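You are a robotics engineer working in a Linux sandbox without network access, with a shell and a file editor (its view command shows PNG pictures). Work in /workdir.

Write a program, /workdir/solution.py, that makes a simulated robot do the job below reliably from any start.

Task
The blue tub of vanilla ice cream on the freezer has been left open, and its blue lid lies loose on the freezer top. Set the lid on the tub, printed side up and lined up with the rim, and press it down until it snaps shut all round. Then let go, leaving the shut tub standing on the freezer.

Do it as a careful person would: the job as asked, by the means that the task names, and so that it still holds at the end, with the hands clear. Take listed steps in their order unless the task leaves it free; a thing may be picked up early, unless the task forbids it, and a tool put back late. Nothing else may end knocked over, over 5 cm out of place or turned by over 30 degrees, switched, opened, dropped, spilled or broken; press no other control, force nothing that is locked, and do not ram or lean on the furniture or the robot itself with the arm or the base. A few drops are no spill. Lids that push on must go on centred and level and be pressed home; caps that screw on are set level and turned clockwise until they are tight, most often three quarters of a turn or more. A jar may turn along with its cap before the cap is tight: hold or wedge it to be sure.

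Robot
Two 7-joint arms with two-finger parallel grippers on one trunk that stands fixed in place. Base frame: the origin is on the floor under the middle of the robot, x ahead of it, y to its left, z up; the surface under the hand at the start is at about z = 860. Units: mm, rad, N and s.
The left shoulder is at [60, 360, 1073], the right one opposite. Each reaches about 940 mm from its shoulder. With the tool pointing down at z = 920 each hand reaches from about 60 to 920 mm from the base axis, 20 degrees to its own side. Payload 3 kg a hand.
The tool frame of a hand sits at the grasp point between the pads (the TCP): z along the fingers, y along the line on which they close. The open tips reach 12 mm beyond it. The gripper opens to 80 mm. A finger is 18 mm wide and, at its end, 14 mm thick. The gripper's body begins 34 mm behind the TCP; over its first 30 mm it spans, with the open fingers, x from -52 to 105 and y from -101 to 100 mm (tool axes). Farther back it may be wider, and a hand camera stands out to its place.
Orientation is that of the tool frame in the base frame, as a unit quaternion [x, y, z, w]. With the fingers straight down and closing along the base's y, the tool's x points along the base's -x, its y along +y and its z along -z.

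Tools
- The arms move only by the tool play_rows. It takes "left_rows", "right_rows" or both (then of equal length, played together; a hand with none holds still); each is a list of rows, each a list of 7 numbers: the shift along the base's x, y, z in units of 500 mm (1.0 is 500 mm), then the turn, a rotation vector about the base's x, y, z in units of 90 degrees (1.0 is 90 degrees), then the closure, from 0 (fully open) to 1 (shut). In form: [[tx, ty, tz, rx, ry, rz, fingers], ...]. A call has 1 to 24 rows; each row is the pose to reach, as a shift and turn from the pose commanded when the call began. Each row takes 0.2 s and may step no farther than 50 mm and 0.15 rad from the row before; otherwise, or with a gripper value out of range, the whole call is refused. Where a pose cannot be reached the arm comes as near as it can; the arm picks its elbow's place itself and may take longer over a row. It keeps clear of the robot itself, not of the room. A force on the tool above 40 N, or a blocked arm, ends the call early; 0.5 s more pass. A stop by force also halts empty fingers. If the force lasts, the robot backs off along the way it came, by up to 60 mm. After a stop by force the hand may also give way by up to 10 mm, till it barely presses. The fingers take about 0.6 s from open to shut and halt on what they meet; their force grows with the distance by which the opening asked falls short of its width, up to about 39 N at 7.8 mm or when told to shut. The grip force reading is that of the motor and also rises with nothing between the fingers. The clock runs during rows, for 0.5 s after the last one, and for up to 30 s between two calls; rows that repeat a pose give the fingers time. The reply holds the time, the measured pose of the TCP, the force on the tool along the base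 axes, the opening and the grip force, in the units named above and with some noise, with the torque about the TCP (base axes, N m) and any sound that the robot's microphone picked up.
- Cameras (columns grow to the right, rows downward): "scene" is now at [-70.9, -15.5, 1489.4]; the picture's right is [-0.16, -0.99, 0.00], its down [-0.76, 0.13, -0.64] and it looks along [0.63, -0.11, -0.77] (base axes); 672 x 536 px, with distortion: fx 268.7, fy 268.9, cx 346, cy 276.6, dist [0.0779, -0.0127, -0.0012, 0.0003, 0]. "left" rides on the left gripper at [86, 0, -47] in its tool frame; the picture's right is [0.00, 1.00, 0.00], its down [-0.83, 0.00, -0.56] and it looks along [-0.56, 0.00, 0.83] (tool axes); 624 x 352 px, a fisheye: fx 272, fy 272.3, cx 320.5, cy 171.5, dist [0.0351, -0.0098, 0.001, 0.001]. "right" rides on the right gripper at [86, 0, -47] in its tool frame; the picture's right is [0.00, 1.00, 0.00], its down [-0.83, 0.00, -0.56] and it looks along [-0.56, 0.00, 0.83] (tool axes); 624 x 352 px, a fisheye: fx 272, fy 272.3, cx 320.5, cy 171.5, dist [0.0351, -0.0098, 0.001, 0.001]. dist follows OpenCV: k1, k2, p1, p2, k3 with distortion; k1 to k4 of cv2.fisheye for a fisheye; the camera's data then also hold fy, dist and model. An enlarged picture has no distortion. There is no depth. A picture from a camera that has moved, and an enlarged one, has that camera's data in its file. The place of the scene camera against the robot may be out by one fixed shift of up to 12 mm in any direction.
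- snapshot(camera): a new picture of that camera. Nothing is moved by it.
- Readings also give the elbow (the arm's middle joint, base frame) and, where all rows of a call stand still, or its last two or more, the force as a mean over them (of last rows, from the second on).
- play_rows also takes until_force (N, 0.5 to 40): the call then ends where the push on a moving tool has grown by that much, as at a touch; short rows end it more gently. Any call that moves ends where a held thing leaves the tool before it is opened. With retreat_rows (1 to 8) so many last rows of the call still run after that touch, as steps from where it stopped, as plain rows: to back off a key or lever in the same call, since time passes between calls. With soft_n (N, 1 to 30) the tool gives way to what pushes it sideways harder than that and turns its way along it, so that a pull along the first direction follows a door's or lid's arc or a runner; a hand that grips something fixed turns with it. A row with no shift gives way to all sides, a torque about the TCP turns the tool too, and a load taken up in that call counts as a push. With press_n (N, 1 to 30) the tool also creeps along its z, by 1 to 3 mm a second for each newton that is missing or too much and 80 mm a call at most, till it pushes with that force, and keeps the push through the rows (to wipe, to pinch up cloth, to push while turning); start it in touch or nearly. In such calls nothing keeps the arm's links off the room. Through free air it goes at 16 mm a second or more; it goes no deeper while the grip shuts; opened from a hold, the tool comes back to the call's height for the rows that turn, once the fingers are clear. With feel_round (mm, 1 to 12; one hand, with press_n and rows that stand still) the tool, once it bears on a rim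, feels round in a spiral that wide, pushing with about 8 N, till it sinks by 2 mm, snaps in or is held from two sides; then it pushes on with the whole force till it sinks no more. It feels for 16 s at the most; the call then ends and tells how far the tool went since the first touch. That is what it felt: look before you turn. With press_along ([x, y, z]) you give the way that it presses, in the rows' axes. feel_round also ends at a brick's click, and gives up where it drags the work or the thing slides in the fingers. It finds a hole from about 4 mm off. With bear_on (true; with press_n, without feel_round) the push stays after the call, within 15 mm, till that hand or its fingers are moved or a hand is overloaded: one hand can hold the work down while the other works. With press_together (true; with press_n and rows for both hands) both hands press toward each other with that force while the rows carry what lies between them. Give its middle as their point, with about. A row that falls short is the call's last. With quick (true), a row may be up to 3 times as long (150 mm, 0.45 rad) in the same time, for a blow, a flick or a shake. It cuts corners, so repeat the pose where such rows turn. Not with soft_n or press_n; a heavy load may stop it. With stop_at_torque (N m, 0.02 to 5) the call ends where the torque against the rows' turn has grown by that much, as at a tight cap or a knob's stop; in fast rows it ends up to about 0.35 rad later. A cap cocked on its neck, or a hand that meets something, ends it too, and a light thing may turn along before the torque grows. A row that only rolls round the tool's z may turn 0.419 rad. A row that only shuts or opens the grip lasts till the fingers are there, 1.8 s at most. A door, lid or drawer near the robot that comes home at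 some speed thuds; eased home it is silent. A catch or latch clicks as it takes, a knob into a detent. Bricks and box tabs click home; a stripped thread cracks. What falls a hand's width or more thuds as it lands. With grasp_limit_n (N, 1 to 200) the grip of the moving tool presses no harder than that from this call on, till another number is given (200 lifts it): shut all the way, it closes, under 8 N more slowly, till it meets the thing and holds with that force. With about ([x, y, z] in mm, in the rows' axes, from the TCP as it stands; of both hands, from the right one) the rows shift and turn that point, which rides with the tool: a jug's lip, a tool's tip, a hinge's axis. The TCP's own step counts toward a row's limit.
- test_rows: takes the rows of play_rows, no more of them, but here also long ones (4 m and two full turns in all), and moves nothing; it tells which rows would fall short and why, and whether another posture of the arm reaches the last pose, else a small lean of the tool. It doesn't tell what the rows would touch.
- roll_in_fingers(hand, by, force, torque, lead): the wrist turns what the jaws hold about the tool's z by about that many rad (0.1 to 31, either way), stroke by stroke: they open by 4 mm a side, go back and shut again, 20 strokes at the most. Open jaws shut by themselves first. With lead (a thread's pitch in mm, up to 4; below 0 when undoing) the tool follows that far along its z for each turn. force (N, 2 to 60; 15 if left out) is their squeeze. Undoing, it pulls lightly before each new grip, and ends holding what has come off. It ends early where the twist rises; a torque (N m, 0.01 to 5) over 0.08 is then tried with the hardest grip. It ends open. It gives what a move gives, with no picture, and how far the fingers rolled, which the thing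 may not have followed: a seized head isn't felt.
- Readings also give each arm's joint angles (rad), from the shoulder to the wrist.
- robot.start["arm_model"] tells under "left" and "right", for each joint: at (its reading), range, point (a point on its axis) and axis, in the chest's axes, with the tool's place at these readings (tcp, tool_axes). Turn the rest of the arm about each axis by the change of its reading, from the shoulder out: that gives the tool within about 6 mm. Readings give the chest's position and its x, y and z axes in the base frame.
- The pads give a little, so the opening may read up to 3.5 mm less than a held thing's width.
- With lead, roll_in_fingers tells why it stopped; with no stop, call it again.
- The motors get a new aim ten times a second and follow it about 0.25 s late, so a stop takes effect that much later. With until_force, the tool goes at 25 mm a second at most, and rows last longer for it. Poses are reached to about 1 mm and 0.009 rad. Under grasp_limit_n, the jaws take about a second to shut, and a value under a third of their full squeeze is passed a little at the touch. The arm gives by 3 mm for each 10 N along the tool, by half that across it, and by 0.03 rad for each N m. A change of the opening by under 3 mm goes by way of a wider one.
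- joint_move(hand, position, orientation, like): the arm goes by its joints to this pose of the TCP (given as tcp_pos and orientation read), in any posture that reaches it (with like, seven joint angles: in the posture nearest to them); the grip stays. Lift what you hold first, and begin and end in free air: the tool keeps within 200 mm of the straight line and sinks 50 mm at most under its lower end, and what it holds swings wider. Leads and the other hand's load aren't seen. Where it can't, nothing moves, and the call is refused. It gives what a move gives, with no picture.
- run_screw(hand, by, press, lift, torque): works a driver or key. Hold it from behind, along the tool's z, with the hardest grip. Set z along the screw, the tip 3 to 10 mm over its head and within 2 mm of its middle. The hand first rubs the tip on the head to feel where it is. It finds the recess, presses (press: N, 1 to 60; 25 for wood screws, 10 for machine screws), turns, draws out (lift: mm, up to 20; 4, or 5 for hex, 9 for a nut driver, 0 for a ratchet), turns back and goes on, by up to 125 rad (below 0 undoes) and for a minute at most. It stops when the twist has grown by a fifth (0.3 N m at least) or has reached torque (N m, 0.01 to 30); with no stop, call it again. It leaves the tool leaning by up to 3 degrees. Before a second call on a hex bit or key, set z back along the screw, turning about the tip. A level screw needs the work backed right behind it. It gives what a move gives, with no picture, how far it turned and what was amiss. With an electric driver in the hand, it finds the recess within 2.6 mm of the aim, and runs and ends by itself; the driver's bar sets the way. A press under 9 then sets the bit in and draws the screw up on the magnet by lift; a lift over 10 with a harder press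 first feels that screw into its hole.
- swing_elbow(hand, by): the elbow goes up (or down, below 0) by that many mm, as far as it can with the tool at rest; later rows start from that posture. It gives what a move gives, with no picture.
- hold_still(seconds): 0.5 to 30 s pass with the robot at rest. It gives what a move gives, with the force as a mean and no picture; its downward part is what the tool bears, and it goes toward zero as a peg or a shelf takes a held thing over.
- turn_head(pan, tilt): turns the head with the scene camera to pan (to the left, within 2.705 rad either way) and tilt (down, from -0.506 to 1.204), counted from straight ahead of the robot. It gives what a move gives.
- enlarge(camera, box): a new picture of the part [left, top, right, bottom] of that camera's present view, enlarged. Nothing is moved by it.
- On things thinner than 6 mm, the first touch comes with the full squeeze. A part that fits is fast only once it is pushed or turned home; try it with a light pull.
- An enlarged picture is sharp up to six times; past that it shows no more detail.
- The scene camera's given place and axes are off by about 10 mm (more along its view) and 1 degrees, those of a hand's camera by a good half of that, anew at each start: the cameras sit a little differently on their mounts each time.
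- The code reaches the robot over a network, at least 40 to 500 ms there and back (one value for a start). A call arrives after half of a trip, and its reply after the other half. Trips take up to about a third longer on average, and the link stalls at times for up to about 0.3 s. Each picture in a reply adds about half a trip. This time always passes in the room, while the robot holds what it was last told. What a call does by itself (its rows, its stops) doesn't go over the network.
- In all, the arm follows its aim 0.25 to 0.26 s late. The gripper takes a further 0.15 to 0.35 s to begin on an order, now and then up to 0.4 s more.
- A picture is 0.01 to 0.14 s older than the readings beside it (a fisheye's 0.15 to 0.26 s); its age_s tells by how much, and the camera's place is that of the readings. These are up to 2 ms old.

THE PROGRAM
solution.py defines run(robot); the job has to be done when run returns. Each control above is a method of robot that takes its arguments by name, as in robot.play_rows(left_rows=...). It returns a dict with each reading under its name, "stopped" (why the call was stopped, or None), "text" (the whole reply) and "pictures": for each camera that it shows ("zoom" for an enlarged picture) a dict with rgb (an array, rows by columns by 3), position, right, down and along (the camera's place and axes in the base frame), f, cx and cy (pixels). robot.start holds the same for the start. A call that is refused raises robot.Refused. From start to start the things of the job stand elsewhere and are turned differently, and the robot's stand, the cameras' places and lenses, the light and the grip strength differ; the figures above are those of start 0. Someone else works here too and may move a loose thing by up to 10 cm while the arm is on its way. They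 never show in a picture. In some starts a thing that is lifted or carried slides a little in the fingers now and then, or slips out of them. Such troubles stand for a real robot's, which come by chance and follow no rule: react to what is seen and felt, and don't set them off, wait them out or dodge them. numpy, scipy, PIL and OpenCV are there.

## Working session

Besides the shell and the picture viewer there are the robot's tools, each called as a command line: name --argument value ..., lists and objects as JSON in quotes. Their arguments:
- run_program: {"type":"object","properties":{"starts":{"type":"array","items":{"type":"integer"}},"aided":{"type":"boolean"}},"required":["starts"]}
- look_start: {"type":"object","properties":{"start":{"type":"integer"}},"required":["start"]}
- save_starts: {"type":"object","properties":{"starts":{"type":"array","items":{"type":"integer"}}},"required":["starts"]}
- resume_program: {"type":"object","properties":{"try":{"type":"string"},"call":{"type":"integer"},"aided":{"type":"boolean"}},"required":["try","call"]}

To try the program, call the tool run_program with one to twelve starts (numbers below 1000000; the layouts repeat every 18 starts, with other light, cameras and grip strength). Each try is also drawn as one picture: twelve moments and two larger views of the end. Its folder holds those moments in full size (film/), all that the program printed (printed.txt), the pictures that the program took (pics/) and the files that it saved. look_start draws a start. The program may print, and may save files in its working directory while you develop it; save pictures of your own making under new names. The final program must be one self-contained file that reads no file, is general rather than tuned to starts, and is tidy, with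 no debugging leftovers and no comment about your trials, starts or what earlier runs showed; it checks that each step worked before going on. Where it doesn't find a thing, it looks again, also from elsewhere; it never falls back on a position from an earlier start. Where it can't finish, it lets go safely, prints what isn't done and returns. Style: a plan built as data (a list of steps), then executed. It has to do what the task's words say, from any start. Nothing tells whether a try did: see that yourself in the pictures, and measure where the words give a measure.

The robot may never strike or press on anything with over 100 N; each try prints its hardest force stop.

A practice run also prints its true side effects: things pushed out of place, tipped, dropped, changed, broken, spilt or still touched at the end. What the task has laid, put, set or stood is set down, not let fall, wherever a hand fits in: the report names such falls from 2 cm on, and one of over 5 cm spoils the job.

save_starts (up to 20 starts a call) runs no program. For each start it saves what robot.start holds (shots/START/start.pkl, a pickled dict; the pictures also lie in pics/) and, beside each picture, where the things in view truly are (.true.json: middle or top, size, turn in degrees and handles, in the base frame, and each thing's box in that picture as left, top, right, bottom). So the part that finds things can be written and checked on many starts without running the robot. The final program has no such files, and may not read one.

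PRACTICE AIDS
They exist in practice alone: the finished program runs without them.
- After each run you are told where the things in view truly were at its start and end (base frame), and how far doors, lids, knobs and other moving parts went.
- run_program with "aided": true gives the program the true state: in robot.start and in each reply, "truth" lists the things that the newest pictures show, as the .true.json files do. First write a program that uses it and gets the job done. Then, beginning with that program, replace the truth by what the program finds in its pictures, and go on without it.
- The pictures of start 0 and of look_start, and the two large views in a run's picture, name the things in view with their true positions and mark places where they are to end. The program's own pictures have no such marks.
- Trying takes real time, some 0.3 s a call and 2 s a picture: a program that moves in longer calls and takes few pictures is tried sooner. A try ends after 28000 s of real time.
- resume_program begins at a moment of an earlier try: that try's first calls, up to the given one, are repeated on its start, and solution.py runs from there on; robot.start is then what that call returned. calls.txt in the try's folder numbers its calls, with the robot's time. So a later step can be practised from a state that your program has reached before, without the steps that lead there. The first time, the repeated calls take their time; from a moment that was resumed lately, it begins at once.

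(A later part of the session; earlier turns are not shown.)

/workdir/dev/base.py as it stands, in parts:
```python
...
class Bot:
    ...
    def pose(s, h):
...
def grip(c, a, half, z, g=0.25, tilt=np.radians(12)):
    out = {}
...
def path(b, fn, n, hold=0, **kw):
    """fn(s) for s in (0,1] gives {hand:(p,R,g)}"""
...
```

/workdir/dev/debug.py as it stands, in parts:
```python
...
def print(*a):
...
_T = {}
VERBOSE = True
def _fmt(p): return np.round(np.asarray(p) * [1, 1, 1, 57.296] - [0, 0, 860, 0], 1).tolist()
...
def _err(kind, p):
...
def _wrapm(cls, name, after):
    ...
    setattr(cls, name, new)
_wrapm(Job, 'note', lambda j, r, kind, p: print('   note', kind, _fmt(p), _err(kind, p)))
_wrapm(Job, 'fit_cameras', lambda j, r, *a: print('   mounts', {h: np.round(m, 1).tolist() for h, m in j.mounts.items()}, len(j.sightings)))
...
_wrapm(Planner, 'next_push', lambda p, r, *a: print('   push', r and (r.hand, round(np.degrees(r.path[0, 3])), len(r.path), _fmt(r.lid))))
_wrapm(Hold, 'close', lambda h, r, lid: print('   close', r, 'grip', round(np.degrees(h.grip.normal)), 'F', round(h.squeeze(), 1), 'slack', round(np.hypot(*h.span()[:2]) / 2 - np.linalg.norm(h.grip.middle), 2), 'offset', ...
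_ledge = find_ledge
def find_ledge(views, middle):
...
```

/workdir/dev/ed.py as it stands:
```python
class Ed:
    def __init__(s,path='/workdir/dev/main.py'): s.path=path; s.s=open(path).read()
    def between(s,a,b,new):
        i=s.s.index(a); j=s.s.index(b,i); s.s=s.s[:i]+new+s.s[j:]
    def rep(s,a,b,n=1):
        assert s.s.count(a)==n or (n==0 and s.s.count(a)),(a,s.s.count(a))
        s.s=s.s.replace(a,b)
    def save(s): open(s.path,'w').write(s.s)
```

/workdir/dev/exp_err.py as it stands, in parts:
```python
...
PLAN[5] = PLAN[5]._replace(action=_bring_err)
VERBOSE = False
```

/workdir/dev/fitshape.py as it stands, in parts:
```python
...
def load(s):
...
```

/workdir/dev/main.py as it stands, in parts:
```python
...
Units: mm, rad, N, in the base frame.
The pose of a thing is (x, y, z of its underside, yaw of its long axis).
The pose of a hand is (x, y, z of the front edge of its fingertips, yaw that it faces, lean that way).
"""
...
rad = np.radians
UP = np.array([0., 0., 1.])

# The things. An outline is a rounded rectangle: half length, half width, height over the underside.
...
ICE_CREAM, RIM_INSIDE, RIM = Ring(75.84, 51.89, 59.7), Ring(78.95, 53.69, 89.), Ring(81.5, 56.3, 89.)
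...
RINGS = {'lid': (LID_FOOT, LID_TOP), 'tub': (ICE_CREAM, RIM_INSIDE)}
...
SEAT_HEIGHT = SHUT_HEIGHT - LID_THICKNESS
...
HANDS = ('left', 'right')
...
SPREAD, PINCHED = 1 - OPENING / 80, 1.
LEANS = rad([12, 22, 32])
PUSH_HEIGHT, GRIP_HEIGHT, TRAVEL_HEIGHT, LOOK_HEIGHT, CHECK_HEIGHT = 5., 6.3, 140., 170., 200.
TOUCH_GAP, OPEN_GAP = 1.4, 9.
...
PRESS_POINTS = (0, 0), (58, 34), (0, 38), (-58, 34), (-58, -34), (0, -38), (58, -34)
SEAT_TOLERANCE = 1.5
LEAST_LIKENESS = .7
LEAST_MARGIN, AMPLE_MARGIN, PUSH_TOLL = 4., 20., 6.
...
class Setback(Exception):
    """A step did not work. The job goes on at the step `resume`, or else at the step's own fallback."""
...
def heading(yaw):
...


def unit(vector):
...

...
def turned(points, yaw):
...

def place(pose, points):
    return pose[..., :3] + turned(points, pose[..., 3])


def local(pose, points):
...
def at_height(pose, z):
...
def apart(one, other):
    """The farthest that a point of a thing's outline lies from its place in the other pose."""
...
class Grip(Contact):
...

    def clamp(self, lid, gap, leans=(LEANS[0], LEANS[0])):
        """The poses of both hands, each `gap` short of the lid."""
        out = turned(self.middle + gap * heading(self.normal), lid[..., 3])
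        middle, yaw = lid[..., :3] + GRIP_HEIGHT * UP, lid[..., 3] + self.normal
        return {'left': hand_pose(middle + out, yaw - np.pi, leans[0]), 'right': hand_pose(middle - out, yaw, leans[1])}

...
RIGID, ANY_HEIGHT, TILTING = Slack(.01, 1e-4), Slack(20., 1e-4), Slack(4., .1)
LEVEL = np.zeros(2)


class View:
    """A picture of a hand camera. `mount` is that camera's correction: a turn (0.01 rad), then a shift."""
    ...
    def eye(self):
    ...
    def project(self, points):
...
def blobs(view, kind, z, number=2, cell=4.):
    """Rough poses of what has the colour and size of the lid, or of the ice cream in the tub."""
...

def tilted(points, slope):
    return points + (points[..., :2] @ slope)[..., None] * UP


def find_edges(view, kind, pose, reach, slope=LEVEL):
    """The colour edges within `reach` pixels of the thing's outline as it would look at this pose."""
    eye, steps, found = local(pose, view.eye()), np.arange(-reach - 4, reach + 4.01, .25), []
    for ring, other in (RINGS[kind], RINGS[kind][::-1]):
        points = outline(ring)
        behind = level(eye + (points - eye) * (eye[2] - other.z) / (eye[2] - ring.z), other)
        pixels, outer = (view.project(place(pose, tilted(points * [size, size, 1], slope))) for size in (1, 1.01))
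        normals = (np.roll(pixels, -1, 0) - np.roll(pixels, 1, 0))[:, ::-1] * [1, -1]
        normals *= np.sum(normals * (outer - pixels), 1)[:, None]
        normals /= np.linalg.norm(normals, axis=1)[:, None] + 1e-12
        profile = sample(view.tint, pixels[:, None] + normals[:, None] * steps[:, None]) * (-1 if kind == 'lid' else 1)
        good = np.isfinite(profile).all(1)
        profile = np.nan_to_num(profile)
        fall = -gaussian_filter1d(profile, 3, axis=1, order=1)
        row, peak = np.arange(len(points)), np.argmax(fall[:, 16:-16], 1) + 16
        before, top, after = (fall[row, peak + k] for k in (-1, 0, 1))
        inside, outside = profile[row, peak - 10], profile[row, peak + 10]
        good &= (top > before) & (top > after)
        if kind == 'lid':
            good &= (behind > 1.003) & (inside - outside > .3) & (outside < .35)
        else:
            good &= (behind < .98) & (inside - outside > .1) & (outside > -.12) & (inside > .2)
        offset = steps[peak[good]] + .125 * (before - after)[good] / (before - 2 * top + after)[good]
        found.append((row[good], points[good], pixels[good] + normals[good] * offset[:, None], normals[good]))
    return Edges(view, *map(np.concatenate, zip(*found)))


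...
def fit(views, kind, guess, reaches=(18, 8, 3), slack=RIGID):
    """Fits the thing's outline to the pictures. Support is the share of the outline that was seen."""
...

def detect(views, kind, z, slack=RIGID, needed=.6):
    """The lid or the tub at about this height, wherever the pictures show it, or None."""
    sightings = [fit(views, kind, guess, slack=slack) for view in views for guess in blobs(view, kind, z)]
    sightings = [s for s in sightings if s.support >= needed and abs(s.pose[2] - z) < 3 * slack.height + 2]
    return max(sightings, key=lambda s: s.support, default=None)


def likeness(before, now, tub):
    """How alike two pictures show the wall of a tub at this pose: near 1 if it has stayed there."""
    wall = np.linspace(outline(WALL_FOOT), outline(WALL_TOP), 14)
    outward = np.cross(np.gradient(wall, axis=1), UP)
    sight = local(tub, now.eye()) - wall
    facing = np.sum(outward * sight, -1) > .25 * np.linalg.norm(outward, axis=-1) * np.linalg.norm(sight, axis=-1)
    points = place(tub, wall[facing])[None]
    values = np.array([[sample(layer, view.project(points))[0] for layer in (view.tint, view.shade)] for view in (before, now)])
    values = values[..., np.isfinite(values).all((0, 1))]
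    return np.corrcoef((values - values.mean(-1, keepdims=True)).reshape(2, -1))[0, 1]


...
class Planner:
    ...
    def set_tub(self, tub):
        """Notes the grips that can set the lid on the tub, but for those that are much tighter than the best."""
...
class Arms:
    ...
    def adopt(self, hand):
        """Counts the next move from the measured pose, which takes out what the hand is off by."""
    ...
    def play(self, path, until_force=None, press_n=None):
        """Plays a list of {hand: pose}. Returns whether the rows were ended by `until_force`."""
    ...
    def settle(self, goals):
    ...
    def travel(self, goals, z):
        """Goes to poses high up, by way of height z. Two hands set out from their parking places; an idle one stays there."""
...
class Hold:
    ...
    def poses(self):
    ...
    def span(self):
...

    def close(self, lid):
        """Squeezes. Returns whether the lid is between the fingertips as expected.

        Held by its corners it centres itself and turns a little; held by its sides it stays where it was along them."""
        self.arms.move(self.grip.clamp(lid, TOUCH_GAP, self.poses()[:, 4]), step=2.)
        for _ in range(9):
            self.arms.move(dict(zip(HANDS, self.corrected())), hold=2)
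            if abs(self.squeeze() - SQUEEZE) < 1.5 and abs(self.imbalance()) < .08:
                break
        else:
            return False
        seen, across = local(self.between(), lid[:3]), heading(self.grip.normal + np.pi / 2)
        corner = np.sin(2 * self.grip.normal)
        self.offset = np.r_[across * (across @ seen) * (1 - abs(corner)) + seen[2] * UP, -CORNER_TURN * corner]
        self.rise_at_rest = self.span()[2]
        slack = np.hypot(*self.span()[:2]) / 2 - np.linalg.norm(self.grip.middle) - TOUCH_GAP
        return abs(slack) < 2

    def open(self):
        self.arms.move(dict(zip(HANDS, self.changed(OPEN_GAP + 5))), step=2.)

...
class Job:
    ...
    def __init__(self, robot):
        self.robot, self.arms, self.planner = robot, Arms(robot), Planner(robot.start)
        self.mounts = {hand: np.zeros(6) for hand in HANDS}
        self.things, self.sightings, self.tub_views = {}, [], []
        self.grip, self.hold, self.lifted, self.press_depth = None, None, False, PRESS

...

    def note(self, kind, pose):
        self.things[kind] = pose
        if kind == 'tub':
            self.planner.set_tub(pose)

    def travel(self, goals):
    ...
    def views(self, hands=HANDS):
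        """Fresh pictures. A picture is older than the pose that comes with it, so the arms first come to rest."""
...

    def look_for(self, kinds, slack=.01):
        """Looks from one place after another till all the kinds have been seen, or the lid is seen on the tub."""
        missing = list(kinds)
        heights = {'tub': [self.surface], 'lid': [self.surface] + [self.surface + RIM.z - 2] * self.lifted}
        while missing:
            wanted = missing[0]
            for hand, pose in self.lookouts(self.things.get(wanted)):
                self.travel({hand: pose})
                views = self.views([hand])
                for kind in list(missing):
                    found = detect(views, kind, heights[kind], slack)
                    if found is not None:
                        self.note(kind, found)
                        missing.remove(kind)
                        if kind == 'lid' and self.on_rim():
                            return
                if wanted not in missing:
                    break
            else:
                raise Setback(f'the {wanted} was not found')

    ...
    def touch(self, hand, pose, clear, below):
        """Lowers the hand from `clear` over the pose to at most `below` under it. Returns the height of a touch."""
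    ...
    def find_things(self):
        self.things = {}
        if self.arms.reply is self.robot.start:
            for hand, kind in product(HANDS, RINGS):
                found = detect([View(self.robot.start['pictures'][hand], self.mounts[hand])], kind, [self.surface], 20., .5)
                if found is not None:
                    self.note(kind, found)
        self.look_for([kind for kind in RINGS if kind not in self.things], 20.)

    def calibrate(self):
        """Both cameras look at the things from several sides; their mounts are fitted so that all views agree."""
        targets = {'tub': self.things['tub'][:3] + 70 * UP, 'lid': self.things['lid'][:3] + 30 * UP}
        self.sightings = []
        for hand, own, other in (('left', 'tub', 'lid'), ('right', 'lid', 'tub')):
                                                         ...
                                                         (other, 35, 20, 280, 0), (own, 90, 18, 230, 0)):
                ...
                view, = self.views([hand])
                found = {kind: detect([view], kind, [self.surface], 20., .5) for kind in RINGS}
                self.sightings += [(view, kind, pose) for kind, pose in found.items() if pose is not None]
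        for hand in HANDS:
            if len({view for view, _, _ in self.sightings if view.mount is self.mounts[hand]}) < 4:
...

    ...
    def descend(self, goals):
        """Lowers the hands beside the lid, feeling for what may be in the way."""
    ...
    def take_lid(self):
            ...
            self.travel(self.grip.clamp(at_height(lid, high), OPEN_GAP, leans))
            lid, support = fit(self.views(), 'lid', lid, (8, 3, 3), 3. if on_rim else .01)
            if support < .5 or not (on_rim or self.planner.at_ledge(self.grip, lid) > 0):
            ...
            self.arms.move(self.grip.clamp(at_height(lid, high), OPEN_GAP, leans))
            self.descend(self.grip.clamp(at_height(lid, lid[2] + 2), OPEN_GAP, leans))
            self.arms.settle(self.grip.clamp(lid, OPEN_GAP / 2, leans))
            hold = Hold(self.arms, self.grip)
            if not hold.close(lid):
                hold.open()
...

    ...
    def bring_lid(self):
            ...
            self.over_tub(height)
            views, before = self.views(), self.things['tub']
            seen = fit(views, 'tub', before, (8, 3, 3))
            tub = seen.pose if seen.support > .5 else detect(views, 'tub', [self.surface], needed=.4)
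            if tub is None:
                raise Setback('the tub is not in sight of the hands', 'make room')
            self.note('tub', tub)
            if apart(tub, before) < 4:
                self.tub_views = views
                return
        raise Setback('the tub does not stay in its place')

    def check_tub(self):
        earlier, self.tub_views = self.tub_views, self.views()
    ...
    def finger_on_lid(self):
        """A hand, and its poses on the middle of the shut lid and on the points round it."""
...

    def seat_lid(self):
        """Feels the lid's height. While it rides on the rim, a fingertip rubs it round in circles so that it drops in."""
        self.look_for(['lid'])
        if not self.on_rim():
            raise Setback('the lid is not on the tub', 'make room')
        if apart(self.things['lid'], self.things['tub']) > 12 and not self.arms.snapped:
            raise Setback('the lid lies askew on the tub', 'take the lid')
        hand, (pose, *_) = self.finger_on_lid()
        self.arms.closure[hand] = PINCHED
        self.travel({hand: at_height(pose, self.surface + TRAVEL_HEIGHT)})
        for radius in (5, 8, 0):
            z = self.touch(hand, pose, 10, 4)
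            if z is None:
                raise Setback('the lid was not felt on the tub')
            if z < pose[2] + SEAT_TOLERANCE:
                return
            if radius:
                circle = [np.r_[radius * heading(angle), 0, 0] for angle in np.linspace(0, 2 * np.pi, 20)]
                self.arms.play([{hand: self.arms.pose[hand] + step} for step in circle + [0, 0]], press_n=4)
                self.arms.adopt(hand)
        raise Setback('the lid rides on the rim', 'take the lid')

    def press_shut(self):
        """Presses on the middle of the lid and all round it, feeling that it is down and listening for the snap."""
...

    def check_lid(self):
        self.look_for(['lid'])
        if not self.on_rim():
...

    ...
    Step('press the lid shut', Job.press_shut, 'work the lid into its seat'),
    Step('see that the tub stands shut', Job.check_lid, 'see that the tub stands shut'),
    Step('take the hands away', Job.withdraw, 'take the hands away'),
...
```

```bash
cd /workdir && cat > dev/t_x.py <<'E'
import sys,glob,pickle,time
sys.path.insert(0,'dev')
from main import *
np.set_printoptions(suppress=True,linewidth=200)
for run in sorted(sum((glob.glob(f'runs/{a}*') for a in sys.argv[1:]),[])):
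    try: V=pickle.load(open(run+'/views.pkl','rb'))
    except Exception as e: continue
    for v in V:
        if v['lid'] is None or not v['mount'].any(): continue
        view=View(v['picture'],v['mount']); z=v['surface']+SEAT_HEIGHT
        if v['held'] is not None: continue
        for g in blobs(view,'lid',z):
            s=fit([view],'lid',g,slack=TILTING)
            wrong=np.hypot(*(s.pose-v['lid'])[:2])>8 or v['lid'][2]<900
            if wrong and s.support>.4 or not wrong and s.support<.85: print(run[5:],v['call'],'WRONG' if wrong else 'weak',v['lid'].round(),g.round(),s.pose.round(),np.degrees(s.slope).round(),round(s.support,2))
E
python3 dev/t_x.py 024 031 032 037 038 2>&1 | grep -v Warn | head -70
```

```text
024_start22 51 WRONG [ 642. -179.  860.   -2.] [662. -64. 944.   2.] [660. -33. 945.   2.] [-4. -9.] 0.41
024_start23 39 WRONG [ 700. -150.  860.   -2.] [670. -40. 945.   0.] [ 710. -129.  870.   -0.] [-11. -17.] 0.55
024_start23 69 WRONG [ 597. -103.  860.   -2.] [710.  20. 945.   0.] [709.  48. 939.   0.] [-5. -4.] 0.42
024_start23 69 WRONG [ 597. -103.  860.   -2.] [646.   8. 945.   0.] [640. 118. 905.  -0.] [3. 3.] 0.47
024_start28 53 WRONG [ 606. -209.  860.   -1.] [434. 688. 945.   2.] [391. 912. 947.   2.] [8. 3.] 0.7
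024_start31 45 WRONG [ 589. -194.  860.   -1.] [ 570. -176.  944.    1.] [ 576. -172.  912.    0.] [-24. -18.] 0.47
024_start31 51 WRONG [ 589. -194.  860.   -1.] [ 614. -100.  944.    1.] [623. -73. 944.   1.] [-7.  4.] 0.43
024_start31 51 WRONG [ 589. -194.  860.   -1.] [634. -20. 944.   2.] [642.   5. 930.   2.] [-10.   7.] 0.57
031_start19 48 WRONG [ 579. -163.  860.   -2.] [ 566. -156.  944.    0.] [ 568. -159.  926.    0.] [-25.  -1.] 0.41
031_start19 82 WRONG [ 678. -198.  860.   -2.] [ 662. -212.  944.    3.] [ 666. -210.  921.    3.] [25. -8.] 0.42
031_start19 94 WRONG [ 621. -247.  860.   -2.] [ 606. -256.  944.    3.] [ 608. -257.  922.    3.] [25. -7.] 0.42
031_start23 40 WRONG [ 700. -150.  860.   -2.] [670. -36. 944.   0.] [ 705. -117.  881.   -0.] [-10. -14.] 0.49
031_start23 51 WRONG [ 585. -204.  860.   -1.] [ 562. -180.  944.    1.] [ 573. -180.  910.    0.] [-23. -18.] 0.47
031_start23 73 WRONG [ 599. -161.  860.   -1.] [474. 636. 944.   2.] [472. 428. 999.   2.] [11. -1.] 0.8
031_start26 36 WRONG [ 700. -150.  860.   -2.] [ 682. -148.  944.    0.] [ 685. -152.  929.    0.] [-24.   2.] 0.41
031_start26 48 WRONG [ 641. -163.  860.   -1.] [ 622. -152.  944.    0.] [ 625. -153.  926.    0.] [-25.  -6.] 0.43
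031_start26 68 WRONG [ 587. -240.  860.   -1.] [ 554. -208.  944.    1.] [ 574. -212.  893.    1.] [-20. -25.] 0.44
031_start35 36 WRONG [ 750. -150.  860.   -2.] [ 734. -152.  944.    0.] [ 733. -149.  930.   -0.] [-25.   0.] 0.41
031_start35 61 WRONG [ 627. -244.  860.   -1.] [ 610. -232.  944.    0.] [ 612. -227.  922.    0.] [-24. -11.] 0.47
031_start41 40 WRONG [ 700. -150.  860.   -2.] [670. -44. 944.   0.] [ 712. -133.  866.   -0.] [-12. -19.] 0.57
031_start41 51 WRONG [ 585. -175.  860.   -1.] [ 570. -160.  944.    0.] [ 574. -157.  919.    0.] [-24. -10.] 0.42
031_start41 61 WRONG [623. -92. 860.  -1.] [598. -64. 944.   1.] [611. -64. 901.   1.] [-22. -22.] 0.42
031_start41 68 WRONG [623. -92. 860.  -1.] [478. 640. 944.   2.] [ 488.  456. 1006.    2.] [18.  1.] 0.65
031_start45 79 WRONG [ 634. -214.  860.   -1.] [ 622. -204.  944.    0.] [ 624. -202.  923.    0.] [-24.  -7.] 0.41
031_start45 86 WRONG [ 634. -214.  860.   -1.] [ 642. -112.  944.    1.] [656. -80. 944.   1.] [-5.  4.] 0.41
032_start38 46 WRONG [ 646. -215.  860.   -2.] [ 630. -216.  944.    0.] [ 629. -215.  927.   -0.] [-26.  -0.] 0.41
032_start38 86 WRONG [ 529. -322.  860.   -2.] [ 506. -344.  944.    3.] [ 514. -341.  915.    3.] [ 24. -13.] 0.41
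032_start38 90 WRONG [ 529. -322.  860.   -2.] [ 526. -236.  944.    3.] [ 529. -282.  890.    2.] [20. 18.] 0.61
032_start42 46 WRONG [ 693. -246.  860.   -1.] [ 678. -232.  944.    0.] [ 681. -232.  922.    0.] [-25.  -8.] 0.42
032_start42 56 WRONG [ 692. -257.  860.   -1.] [ 678. -244.  944.    0.] [ 681. -243.  923.    0.] [-25.  -8.] 0.42
032_start42 92 WRONG [ 627. -278.  860.   -1.] [ 606. -252.  944.    1.] [ 615. -251.  905.    1.] [-23. -20.] 0.45
032_start49 46 WRONG [ 596. -196.  860.   -1.] [ 578. -172.  944.    1.] [ 584. -171.  910.    0.] [-23. -16.] 0.46
032_start49 52 WRONG [ 596. -196.  860.   -1.] [ 610. -108.  944.    1.] [618. -79. 944.   1.] [-6.  3.] 0.43
032_start49 83 WRONG [ 581. -228.  860.   -1.] [ 550. -192.  944.    1.] [ 577. -197.  862.    1.] [-20. -43.] 0.46
032_start49 89 WRONG [ 581. -228.  860.   -1.] [ 582. -104.  944.    1.] [606. -59. 946.   1.] [-10.  -1.] 0.48
032_start50 74 WRONG [ 582. -319.  860.   -1.] [ 562. -300.  944.    1.] [ 569. -299.  916.    0.] [-24. -14.] 0.45
032_start50 103 WRONG [667.  66. 860.  -0.] [594. -28. 944.   1.] [610. -12. 917.   1.] [-17.  -7.] 0.86
032_start50 103 WRONG [667.  66. 860.  -0.] [ 582. -104.  944.    1.] [582.  21. 943.   1.] [-38. -20.] 0.44
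032_start50 107 WRONG [667.  66. 860.  -0.] [614.  76. 944.   1.] [640.  57. 884.   2.] [ 17. -25.] 0.47
037_start42 46 WRONG [ 692. -247.  860.   -1.] [ 678. -232.  945.    0.] [ 680. -232.  923.    0.] [-25.  -8.] 0.43
037_start42 83 WRONG [ 629. -278.  860.   -1.] [ 610. -252.  945.    1.] [ 618. -251.  904.    1.] [-23. -22.] 0.46
037_start50 77 WRONG [ 583. -318.  860.   -1.] [ 566. -300.  944.    1.] [ 571. -298.  915.    0.] [-24. -14.] 0.44
038_start1 56 WRONG [ 622. -171.  860.   -2.] [ 606. -176.  944.    3.] [ 607. -176.  928.    3.] [26. -3.] 0.41
038_start1 68 WRONG [ 580. -154.  860.   -2.] [ 562. -172.  944.    3.] [ 565. -171.  921.    3.] [ 25. -11.] 0.42
038_start1 78 WRONG [ 670. -205.  860.   -2.] [ 654. -220.  944.    3.] [ 656. -222.  920.    3.] [ 24. -12.] 0.44
038_start1 88 WRONG [ 656. -279.  860.   -2.] [ 638. -292.  944.    3.] [ 641. -293.  922.    3.] [25. -9.] 0.42
038_start11 108 weak [681. 153. 940.  -3.] [682. 144. 944.   1.] [680. 153. 946.   0.] [-2. -3.] 0.63
038_start11 139 weak [694. 176. 937.  -3.] [694. 164. 944.   1.] [692. 174. 943.   0.] [-3. -6.] 0.65
038_start11 159 weak [694. 176. 937.  -3.] [702. 168. 944.   1.] [692. 172. 941.   0.] [-3. -7.] 0.64
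038_start11 181 WRONG [707. 258. 859.  -3.] [686. 268. 944.   0.] [714. 278. 861.   0.] [  5. -67.] 0.5
038_start11 184 WRONG [707. 258. 859.  -3.] [698. 272. 944.   0.] [715. 277. 943.   0.] [-21.   0.] 0.41
038_start11 207 WRONG [707. 258. 859.  -3.] [670. 272. 944.   0.] [738. 233. 865.   0.] [ 11. -29.] 0.67
038_start11 210 WRONG [707. 258. 859.  -3.] [686. 268. 944.   0.] [713. 278. 862.   0.] [  5. -67.] 0.5
038_start11 213 WRONG [707. 258. 859.  -3.] [698. 272. 944.   0.] [715. 277. 943.   0.] [-21.   1.] 0.42
038_start11 236 WRONG [707. 258. 859.  -3.] [674. 272. 944.   0.] [737. 233. 865.   0.] [ 11. -29.] 0.65
038_start11 239 WRONG [707. 258. 859.  -3.] [686. 268. 944.   0.] [713. 278. 864.   0.] [  5. -66.] 0.47
038_start11 242 WRONG [707. 258. 859.  -3.] [698. 272. 944.   0.] [715. 277. 943.   0.] [-22.   0.] 0.41
038_start11 264 WRONG [707. 258. 859.  -3.] [674. 272. 944.   0.] [737. 233. 864.   0.] [ 12. -29.] 0.65
038_start11 267 WRONG [707. 258. 859.  -3.] [686. 268. 944.   0.] [713. 278. 863.   0.] [  4. -67.] 0.49
038_start11 270 WRONG [707. 258. 859.  -3.] [698. 272. 944.   0.] [715. 277. 942.   0.] [-21.  -0.] 0.41
038_start11 293 WRONG [707. 258. 859.  -3.] [670. 272. 944.   0.] [738. 232. 864.   0.] [ 11. -29.] 0.66
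038_start17 50 WRONG [ 729. -223.  860.   -2.] [ 706. -112.  944.    0.] [ 739. -193.  879.   -0.] [ -9. -15.] 0.47
038_start17 61 WRONG [ 626. -244.  860.   -1.] [ 610. -232.  944.    0.] [ 613. -229.  919.    0.] [-25. -10.] 0.43
038_start5 40 WRONG [ 700. -150.  860.   -2.] [666. -44. 944.   0.] [ 704. -124.  877.   -0.] [-12. -17.] 0.51
038_start5 51 WRONG [ 583. -205.  860.   -1.] [ 558. -176.  944.    1.] [ 572. -178.  903.    0.] [-22. -20.] 0.47
038_start5 66 WRONG [ 596. -163.  860.   -1.] [ 574. -136.  944.    1.] [ 586. -133.  893.    1.] [-22. -27.] 0.42
038_start8 40 WRONG [ 700. -150.  860.   -2.] [678. -84. 944.   0.] [ 700. -121.  884.   -0.] [-19. -21.] 0.6
038_start8 55 WRONG [ 588. -205.  860.   -1.] [ 562. -176.  944.    1.] [ 575. -180.  906.    0.] [-22. -18.] 0.49
038_start8 75 WRONG [ 577. -195.  860.   -1.] [ 554. -168.  944.    1.] [ 565. -167.  896.    1.] [-21. -24.] 0.44
038_start8 82 WRONG [ 577. -195.  860.   -1.] [462. 696. 944.   1.] [458. 955. 924.   1.] [ -6. -14.] 0.5
```

```bash
cd /workdir && cat > dev/t_x.py <<'E'
import sys,glob,pickle,time
sys.path.insert(0,'dev')
from main import *
np.set_printoptions(suppress=True,linewidth=200)
n=0
for run in sorted(sum((glob.glob(f'runs/{a}*') for a in sys.argv[1:]),[])):
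    try: V=pickle.load(open(run+'/views.pkl','rb'))
    except Exception as e: continue
    for v in V:
        if v['lid'] is None or v['tub'] is None: continue
        view=View(v['picture'],v['mount']); z=v['surface']; n+=1
        for kind in ('lid','tub'):
          if kind=='lid' and v['held'] is not None: continue
          for g in blobs(view,kind,z):
            s=fit([view],kind,g,slack=RIGID if v['mount'].any() else ANY_HEIGHT)
            wrong=np.hypot(*(s.pose-v[kind])[:2])>25 or v[kind][2]>900
            far=np.hypot(*(s.pose-g)[:2])
            if wrong and s.support>.4 or not wrong and s.support>.4 and far>25: print(run[5:],v['call'],kind,'WRONG' if wrong else 'far',v[kind].round(),g.round(),s.pose.round(),round(far),round(s.support,2),v['mount'].any(), v['held'] is not None)
print(n)
E
python3 dev/t_x.py 024 031 037 038 2>&1 | grep -v Warn | head -70
```

```text
024_start28 10 lid far [ 650. -200.  860.   -2.] [ 654. -188.  860.    2.] [ 664. -211.  845.    2.] 25 0.7 False False
024_start31 26 lid WRONG [ 700. -150.  860.   -2.] [662.  68. 860.   3.] [685. 140. 818.   3.] 76 0.49 False False
031_start26 10 lid WRONG [ 700. -150.  860.   -2.] [ 702. -152.  860.    2.] [ 710. -186.  836.    2.] 35 0.48 False False
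031_start26 33 lid WRONG [ 700. -150.  860.   -2.] [686.  84. 860.   2.] [686. 157. 827.   1.] 73 0.57 False False
031_start26 94 lid WRONG [ 590. -210.  860.   -1.] [706. 164. 859.   3.] [717. 169. 859.   3.] 12 0.56 True False
031_start41 33 lid WRONG [ 700. -150.  860.   -2.] [610. 280. 860.   0.] [605. 339. 844.   0.] 59 0.42 False False
031_start45 13 tub far [742.  73. 860.  -1.] [766.  72. 860.   2.] [740.  76. 866.   2.] 26 0.5 False False
037_start42 33 tub far [667.  57. 860.   2.] [642. 124. 860.   2.] [662.  75. 853.   2.] 53 0.53 False False
038_start11 109 lid WRONG [681. 153. 940.  -3.] [794. 280. 859.   2.] [792. 285. 859.   2.] 6 0.42 True False
038_start11 140 lid WRONG [694. 176. 937.  -3.] [822. 312. 859.   2.] [821. 312. 859.   2.] 2 0.5 True False
038_start11 160 lid WRONG [694. 176. 937.  -3.] [818. 308. 859.   2.] [817. 311. 859.   2.] 3 0.52 True False
038_start17 127 lid WRONG [686. 174. 942.  -1.] [754.  12. 860.   1.] [757.  13. 860.   1.] 3 0.42 True False
599
```

```bash
cd /workdir && cat > dev/t_x.py <<'E'
import sys,glob,pickle,time
sys.path.insert(0,'dev')
from main import *
np.set_printoptions(suppress=True,linewidth=200)
S={'lid':[],'tub':[],'rim':[]}
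for run in sorted(sum((glob.glob(f'runs/{a}*') for a in sys.argv[1:]),[])):
    try: V=pickle.load(open(run+'/views.pkl','rb'))
    except Exception as e: continue
    for v in V:
        if v['lid'] is None or v['tub'] is None or not v['mount'].any() or v['held'] is not None: continue
        view=View(v['picture'],v['mount']); z=v['surface']
        for kind in ('lid','tub'):
            pose=at_height(v[kind],z if v[kind][2]<900 else z+SEAT_HEIGHT)
            if kind=='tub' and v['lid'][2]>900: continue
            d=pose[:3]+30*UP-view.eye(); ang=np.degrees(np.arccos(unit(d)@view.axes[2]))
            px=view.project(pose[None,:3]+30*UP)[0]
            if abs(np.linalg.norm(d)-280)<25 and abs(px[0]-320)<40 and px[1]<150:
                s=detect([view],kind,pose[2],TILTING if pose[2]>900 else RIGID,0.)
                S['rim' if pose[2]>900 else kind].append(round(s.support,2) if s else 0)
for k in S: print(k,len(S[k]),sorted(S[k])[:25],np.median(S[k]))
E
python3 dev/t_x.py 02 03 2>&1 | grep -v Warn | head -70
```

```text
lid 131 [0.85, 0.86, 0.9, 0.91, 0.91, 0.91, 0.92, 0.92, 0.92, 0.93, 0.93, 0.94, 0.94, 0.95, 0.95, 0.96, 0.97, 0.97, 0.97, 0.97, 0.97, 0.97, 0.97, 0.97, 0.97] 1.0
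tub 27 [0.59, 0.61, 0.63, 0.69, 0.71, 0.72, 0.78, 0.86, 0.86, 0.86, 0.87, 0.87, 0.87, 0.87, 0.88, 0.88, 0.88, 0.88, 0.88, 0.88, 0.92, 0.92, 0.92, 0.92, 0.92] 0.87
rim 79 [0.84, 0.84, 0.86, 0.87, 0.87, 0.88, 0.88, 0.89, 0.89, 0.89, 0.89, 0.89, 0.9, 0.9, 0.92, 0.92, 0.92, 0.93, 0.93, 0.93, 0.93, 0.93, 0.93, 0.93, 0.93] 0.96
```

```bash
cd /workdir && cat > dev/e2.py <<'E'
import sys; sys.path.insert(0,'dev')
from ed import Ed
e=Ed()
e.rep("""def tilted(points, slope):
    return points + (points[..., :2] @ slope)[..., None] * UP


def find_edges""","def find_edges")
e.rep("""def place(pose, points):""","""def tilted(points, slope):
    return points + (points[..., :2] @ slope)[..., None] * UP


def place(pose, points):""")
e.rep("LEVEL = np.zeros(2)\n","LEAST_SUPPORT = {'lid': .7, 'tub': .55}\n")
e.rep("UP = np.array([0., 0., 1.])\n","UP, LEVEL = np.array([0., 0., 1.]), np.zeros(2)\n")
e.rep("""The pose of a thing is (x, y, z of its underside, yaw of its long axis).
""","""The pose of a thing is (x, y, z of its underside, yaw of its long axis); its slope is given along its own axes.
""")
e.between("def detect(","def likeness(",'''def detect(views, kind, slacks, needed=None):
    """The lid or the tub, wherever the pictures show it at one of the heights in {height: slack}, or None."""
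    sightings = []
    for view, (z, slack) in product(views, slacks.items()):
        for guess in blobs(view, kind, z):
            seen = fit(views, kind, guess, slack=slack)
            near = np.hypot(*(seen.pose - guess)[:2]) < 60 and abs(seen.pose[2] - z) < 3 * slack.height + 2
            if near and seen.support >= (needed or LEAST_SUPPORT[kind]):
                sightings.append(seen)
    return max(sightings, key=lambda seen: seen.support, default=None)


''')
e.rep('''    def clamp(self, lid, gap, leans=(LEANS[0], LEANS[0])):
        """The poses of both hands, each `gap` short of the lid."""
        out = turned(self.middle + gap * heading(self.normal), lid[..., 3])
''','''    def clamp(self, lid, gap, leans=(LEANS[0], LEANS[0]), slope=LEVEL):
        """The poses of both hands, each `gap` short of the lid."""
        out = turned(tilted(self.middle, slope) + gap * heading(self.normal), lid[..., 3])
''')
e.rep("SEAT_TOLERANCE = 1.5\n","SEAT_TOLERANCE, SEATED_TILT, STEEP_TILT, SLIDE = 2.5, rad(1.6), rad(8), 9.\n")
e.rep('''    def close(self, lid):
''','''    def close(self, lid, slope):
''')
e.rep("self.grip.clamp(lid, TOUCH_GAP, self.poses()[:, 4]), step=2.)","self.grip.clamp(lid, TOUCH_GAP, self.poses()[:, 4], slope), step=2.)")
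e.rep("""        self.rise_at_rest = self.span()[2]
""","""        self.rise_at_rest = self.span()[2] - 2 * self.grip.middle[:2] @ slope
""")
e.rep('''    def open(self):
''','''    def verify(self, views):
        """Goes by the pictures where they show that the lid has slid or tipped between the fingertips."""
        between, lid = self.between(), self.lid()
        seen = fit(views, 'lid', lid, (8, 3, 3), TILTING)
        if seen.support < .5:
            return
        if np.linalg.norm((seen.pose - lid)[:3]) > 4 or abs(seen.pose[3] - lid[3]) > rad(3.5):
            self.offset = np.r_[local(between, seen.pose[:3]), seen.pose[3] - between[3]]
        rise = 2 * self.grip.middle[:2] @ seen.slope
        if abs(rise) > 3:
            self.rise_at_rest = self.span()[2] - rise

    def open(self):
''')
e.rep("""        self.things, self.sightings, self.tub_views = {}, [], []
""","""        self.things, self.slope, self.sightings, self.tub_views = {}, LEVEL, [], []
""")
e.rep("""    def note(self, kind, pose):
        self.things[kind] = pose
        if kind == 'tub':
            self.planner.set_tub(pose)
""","""    def note(self, kind, pose, slope=LEVEL):
        self.things[kind] = pose
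        if kind == 'tub':
            self.planner.set_tub(pose)
        else:
            self.slope = slope
""")
e.rep("def look_for(self, kinds, slack=.01):","def look_for(self, kinds, slack=RIGID):")
e.rep("""        heights = {'tub': [self.surface], 'lid': [self.surface] + [self.surface + RIM.z - 2] * self.lifted}
""","""        slacks = {kind: {self.surface: slack} for kind in RINGS}
        if self.lifted:
            slacks['lid'][self.surface + SEAT_HEIGHT] = TILTING
""")
e.rep("""                    found = detect(views, kind, heights[kind], slack)
                    if found is not None:
                        self.note(kind, found)
""","""                    seen = detect(views, kind, slacks[kind])
                    if seen:
                        self.note(kind, seen.pose, seen.slope)
""")
e.between("            for hand, kind in product(HANDS, RINGS):\n                found","    def calibrate(","""            for hand, kind in product(HANDS, RINGS):
                view = View(self.robot.start['pictures'][hand], self.mounts[hand])
                seen = detect([view], kind, {self.surface: ANY_HEIGHT})
                if seen:
                    self.note(kind, seen.pose)
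        self.look_for([kind for kind in RINGS if kind not in self.things], ANY_HEIGHT)

""")
e.rep("""                found = {kind: detect([view], kind, [self.surface], 20., .5) for kind in RINGS}
                self.sightings += [(view, kind, pose) for kind, pose in found.items() if pose is not None]
""","""                found = {kind: detect([view], kind, {self.surface: ANY_HEIGHT}) for kind in RINGS}
                self.sightings += [(view, kind, seen.pose) for kind, seen in found.items() if seen]
""")
e.rep("lid, support = fit(self.views(), 'lid', lid, (8, 3, 3), 3. if on_rim else .01)","lid, slope, support = fit(self.views(), 'lid', lid, (8, 3, 3), TILTING if on_rim else RIGID)")
e.rep("self.descend(self.grip.clamp(at_height(lid, lid[2] + 2), OPEN_GAP, leans))","self.descend(self.grip.clamp(at_height(lid, lid[2] + 2), OPEN_GAP, leans, slope))")
e.rep("self.arms.settle(self.grip.clamp(lid, OPEN_GAP / 2, leans))","self.arms.settle(self.grip.clamp(lid, OPEN_GAP / 2, leans, slope))")
e.rep("hold.close(lid):","hold.close(lid, slope):")
e.between("            views, before = self.views(), self.things['tub']","        raise Setback('the tub does not stay","""            views, before = self.views(), self.things['tub']
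            self.hold.verify(views)
            seen = fit(views, 'tub', before, (8, 3, 3))
            if seen.support < .5:
                seen = detect(views, 'tub', {self.surface: RIGID}, needed=.4)
            if not seen:
                raise Setback('the tub is not in sight of the hands', 'make room')
            self.note('tub', seen.pose)
            if apart(seen.pose, before) < 4:
                self.tub_views = views
                return
""")
e.between("    def seat_lid(self):","    def press_shut(",'''    def seat_lid(self):
        """Sees and feels whether the lid lies in its seat. If it rides on the rim, it is slid toward its high side."""
        for _ in range(3):
            self.find_lid_on_tub()
            tilt = np.hypot(*self.slope)
            if tilt > STEEP_TILT:
                break
            hand, (pose, *_) = self.finger_on_lid()
            self.arms.closure[hand] = PINCHED
            self.travel({hand: at_height(pose, self.surface + TRAVEL_HEIGHT)})
            z = self.touch(hand, pose, 10, 4)
            if z is None:
                raise Setback('the lid was not felt on the tub')
            if z < pose[2] + SEAT_TOLERANCE and (self.arms.snapped or tilt < SEATED_TILT):
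                return
            uphill = np.r_[turned(np.r_[self.slope / tilt, 0], self.things['lid'][3]), 0, 0]
            self.arms.play([{hand: self.arms.pose[hand] + way * uphill} for way in np.linspace(0, SLIDE, 10)], press_n=4)
            self.arms.adopt(hand)
        raise Setback('the lid rides on the rim', 'take the lid')

''')
e.rep('''    def check_lid(self):
''','''    def find_lid_on_tub(self):
''')
e.rep("Job.check_lid","Job.find_lid_on_tub")
e.save()
e=Ed('/workdir/dev/debug.py')
e.rep("lambda j, r, kind, p: print('   note', kind, _fmt(p), _err(kind, p))","lambda j, r, kind, p, s=LEVEL: print('   note', kind, _fmt(p), _err(kind, p), np.degrees(s).round(1).tolist() if abs(s).max() > .001 else '')")
e.rep("lambda h, r, lid: print('   close'","lambda h, r, lid, slope: print('   close'")
e.rep("_ledge = find_ledge","_wrapm(Hold, 'verify', lambda h, r, v: print('   verified', np.round(h.offset * [1, 1, 1, 57.3], 1).tolist(), 'rest', round(h.rise_at_rest, 1), _err('lid', h.lid())))\n_ledge = find_ledge")
e.rep("VERBOSE = True","VERBOSE = False")
e.save()
E
python3 dev/e2.py && cat > dev/t_x.py <<'E'
import sys,glob,pickle,time
sys.path.insert(0,'dev')
from main import *
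np.set_printoptions(suppress=True,linewidth=200)
D=[]
for run in sorted(sum((glob.glob(f'runs/{a}*') for a in sys.argv[1:]),[])):
    try: V=pickle.load(open(run+'/views.pkl','rb'))
    except Exception as e: continue
    C=[v for v in V if not v['mount'].any()][-10:]
    old=new=0; per={'left':0,'right':0}
    for v in C:
        view=View(v['picture'],v['mount']); S=[detect([view],k,{860.:ANY_HEIGHT},.5) for k in RINGS]
        old+=sum(s is not None for s in S); n=sum(s is not None and s.support>=LEAST_SUPPORT[k] for s,k in zip(S,RINGS)); new+=n; per[v['hand']]+=n>0
    H=[v for v in V if v['held'] is not None and v['held'][2]>1000]; out=[]
    for a,b in zip(H[::2],H[1::2]):
        s=fit([View(v['picture'],v['mount']) for v in (a,b)],'lid',b['held'],(8,3,3),TILTING)
        out.append((np.r_[(s.pose-b['held'])[:3],np.degrees(s.pose[3]-b['held'][3])].round(1).tolist(),round(s.support,2)))
    print(run[5:],old,new,per,out)
E
python3 dev/t_x.py 024 031 037 038 2>&1 | grep -v Warn | head -70
```

```text
024_start21 14 13 {'left': 5, 'right': 5} [([-0.1, -1.1, 0.8, 1.4], 0.48)]
024_start22 14 14 {'left': 5, 'right': 5} [([1.4, -0.7, 1.2, 0.4], 0.88)]
024_start23 14 13 {'left': 5, 'right': 5} []
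024_start28 14 14 {'left': 5, 'right': 5} [([-1.6, -2.3, 0.6, -0.7], 0.62)]
024_start29 14 14 {'left': 5, 'right': 5} [([0.8, -0.1, 0.7, -0.7], 0.58)]
024_start31 15 14 {'left': 5, 'right': 5} [([0.7, -0.2, 0.6, -1.4], 0.69), ([0.9, -0.5, 0.7, -1.4], 0.68), ([0.8, -0.5, 0.7, -1.5], 0.58)]
024_start33 15 14 {'left': 5, 'right': 5} [([0.4, -1.7, 0.9, -1.6], 0.54)]
024_start34 14 13 {'left': 5, 'right': 5} [([-0.4, 0.8, 0.0, 0.2], 0.57), ([-0.2, 0.9, -0.0, 0.6], 0.57), ([-0.5, 0.8, 0.2, 0.7], 0.64)]
031_start19 18 16 {'left': 5, 'right': 5} [([0.3, 1.4, 1.3, 1.2], 0.66), ([0.5, 1.6, 1.3, 1.3], 0.68), ([-0.1, 1.8, 1.4, 0.7], 0.62)]
031_start23 14 13 {'left': 5, 'right': 5} [([0.2, -0.6, 1.0, 0.6], 0.57), ([0.2, -1.1, 1.1, 0.7], 0.57), ([0.1, -0.8, 1.2, 0.4], 0.61)]
031_start26 15 14 {'left': 5, 'right': 5} [([1.4, 1.1, 1.5, 0.5], 0.62)]
031_start35 15 14 {'left': 5, 'right': 5} [([0.6, 0.4, 0.9, -1.2], 0.59)]
031_start41 14 13 {'left': 5, 'right': 5} [([0.8, 1.3, 1.3, 1.2], 0.52)]
031_start45 17 15 {'left': 5, 'right': 5} [([-0.4, -0.2, 1.2, -1.0], 0.57)]
037_start42 16 14 {'left': 5, 'right': 5} [([1.5, 0.2, 1.3, 1.8], 0.49), ([0.0, 0.2, 0.8, -1.2], 0.58)]
037_start50 14 13 {'left': 5, 'right': 5} [([-0.9, 0.2, 1.0, 0.7], 0.42), ([0.2, 0.0, 1.3, 0.2], 0.53)]
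038_start1 17 16 {'left': 5, 'right': 5} [([-0.2, -0.2, 0.4, 0.2], 0.59)]
038_start11 15 14 {'left': 5, 'right': 5} [([-0.4, -0.4, 0.5, -0.6], 0.56)]
038_start17 15 15 {'left': 5, 'right': 5} [([0.3, 0.3, 1.7, -1.3], 0.57), ([0.8, 1.2, 1.8, -1.5], 0.48), ([-0.1, 2.2, 1.5, -3.5], 0.39), ([0.8, 2.3, 1.5, -2.7], 0.37)]
038_start3 14 13 {'left': 5, 'right': 5} [([0.1, -0.6, 0.8, -0.1], 0.65)]
038_start5 14 14 {'left': 5, 'right': 5} [([-0.1, 0.3, 0.5, 0.0], 0.52)]
038_start8 13 10 {'left': 4, 'right': 4} [([0.3, 0.9, 0.8, 1.0], 0.63)]
```

```bash
cd /workdir && cat > dev/t_x.py <<'E'
import sys,glob,pickle,time
sys.path.insert(0,'dev')
from main import *
np.set_printoptions(suppress=True,linewidth=200)
D=[]
for run in sorted(sum((glob.glob(f'runs/{a}*') for a in sys.argv[1:]),[])):
    try: V=pickle.load(open(run+'/views.pkl','rb'))
    except Exception as e: continue
    C=[v for v in V if not v['mount'].any()][-10:]
    out=[]
    for i,v in enumerate(C):
        view=View(v['picture'],v['mount']); k='tub' if i in (0,1,2,4,8) else 'lid'
        s=detect([view],k,{860.:ANY_HEIGHT},.1); out.append(round(s.support,2) if s else 0)
    print(run[5:],out)
    if run.endswith('038_start8'): cv2.imwrite('dev/x.png',np.vstack([np.hstack([C[i]['picture']['rgb'] for i in p]) for p in ((0,1),(2,4),(8,3))])[...,::-1])
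E
python3 dev/t_x.py 02 03 2>&1 | grep -v Warn | head -70
```

```text
020_start3 [0.77, 1.0, 0.88, 1.0, 0.79, 0.94, 1.0, 0.9, 0.83, 0.98]
020_start4 [0.92, 1.0, 0.89, 1.0, 0.82, 0.86, 1.0, 0.96, 0.89, 1.0]
020_start8 [0.41, 0.89, 0.56, 1.0, 0.27, 0.87, 1.0, 0.89, 0.57, 0.88]
021_start0 [0.82, 0.78, 0.82, 0.99, 0.91, 0.88, 1.0, 0.91, 0.82, 0.78]
021_start2 [0.9, 1.0, 0.9, 1.0, 0.79, 0.88, 1.0, 0.93, 0.86, 0.87]
021_start7 [0.91, 0.99, 0.9, 1.0, 0.78, 0.87, 1.0, 0.9, 0.9, 0.99]
021_start8 [0.48, 0.94, 0.56, 1.0, 0.32, 0.88, 1.0, 0.9, 0.57, 0.95]
022_start19 [0.66, 0.98, 0.87, 0.99, 0.81, 0.88, 1.0, 0.96, 0.84, 0.99]
022_start24 [0.9, 0.79, 0.8, 1.0, 0.83, 0.93, 1.0, 0.88, 0.85, 0.79]
022_start27 [0.9, 0.76, 0.92, 1.0, 0.69, 0.85, 1.0, 0.93, 0.82, 1.0]
022_start30 [0.9, 0.78, 0.89, 1.0, 0.85, 0.78, 1.0, 0.93, 0.88, 0.86]
022_start32 [0.9, 0.84, 0.86, 1.0, 0.88, 0.8, 1.0, 0.9, 0.86, 1.0]
022_start35 [0.92, 0.99, 0.91, 1.0, 0.69, 0.84, 1.0, 0.88, 0.84, 1.0]
024_start21 [0.88, 1.0, 0.9, 1.0, 0.87, 0.87, 1.0, 0.89, 0.86, 1.0]
024_start22 [0.91, 1.0, 0.88, 1.0, 0.85, 0.86, 1.0, 0.91, 0.9, 0.82]
024_start23 [0.78, 0.99, 0.81, 1.0, 0.82, 0.86, 1.0, 0.92, 0.85, 0.83]
024_start28 [0.72, 0.82, 0.72, 0.99, 0.55, 0.79, 1.0, 0.89, 0.82, 1.0]
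024_start29 [0.91, 1.0, 0.87, 1.0, 0.83, 0.83, 1.0, 0.89, 0.9, 0.79]
024_start31 [0.71, 1.0, 0.89, 1.0, 0.83, 0.86, 1.0, 0.9, 0.82, 1.0]
024_start33 [0.83, 0.97, 0.91, 1.0, 0.78, 0.9, 1.0, 0.92, 0.83, 0.79]
024_start34 [0.89, 1.0, 0.83, 0.99, 0.87, 0.8, 1.0, 0.9, 0.84, 0.99]
031_start19 [0.67, 0.98, 0.87, 0.99, 0.82, 0.88, 1.0, 0.97, 0.84, 0.99]
031_start23 [0.78, 1.0, 0.77, 1.0, 0.84, 0.87, 1.0, 0.93, 0.85, 0.82]
031_start26 [0.8, 0.97, 0.82, 1.0, 0.57, 0.85, 1.0, 0.9, 0.77, 1.0]
031_start35 [0.9, 1.0, 0.91, 1.0, 0.68, 0.85, 1.0, 0.89, 0.84, 0.99]
031_start41 [0.61, 0.99, 0.82, 1.0, 0.87, 0.87, 1.0, 0.91, 0.83, 0.82]
031_start45 [0.88, 0.91, 0.91, 1.0, 0.85, 0.77, 1.0, 0.92, 0.86, 0.99]
032_start38 [0.77, 1.0, 0.88, 1.0, 0.83, 0.79, 1.0, 0.91, 0.77, 0.98]
032_start42 [0.9, 0.83, 0.88, 0.99, 0.83, 0.92, 1.0, 0.88, 0.85, 0.85]
032_start49 [0.9, 0.99, 0.92, 1.0, 0.86, 0.81, 1.0, 0.91, 0.83, 1.0]
032_start50 [0.9, 0.91, 0.78, 1.0, 0.89, 0.78, 1.0, 0.93, 0.84, 1.0]
037_start42 [0.9, 0.82, 0.88, 0.98, 0.83, 0.92, 1.0, 0.88, 0.85, 0.84]
037_start50 [0.89, 0.88, 0.78, 1.0, 0.88, 0.77, 1.0, 0.93, 0.84, 1.0]
038_start1 [0.76, 1.0, 0.88, 1.0, 0.86, 0.86, 1.0, 0.92, 0.85, 0.98]
038_start11 [0.91, 1.0, 0.88, 1.0, 0.87, 0.78, 1.0, 0.93, 0.9, 0.79]
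038_start17 [0.91, 1.0, 0.92, 1.0, 0.76, 0.86, 1.0, 0.91, 0.86, 0.99]
038_start3 [0.77, 1.0, 0.88, 1.0, 0.79, 0.95, 1.0, 0.91, 0.84, 0.98]
038_start5 [0.82, 1.0, 0.75, 1.0, 0.87, 0.87, 1.0, 0.92, 0.85, 0.99]
038_start8 [0.48, 0.93, 0.57, 1.0, 0.29, 0.87, 1.0, 0.89, 0.49, 0.91]
```

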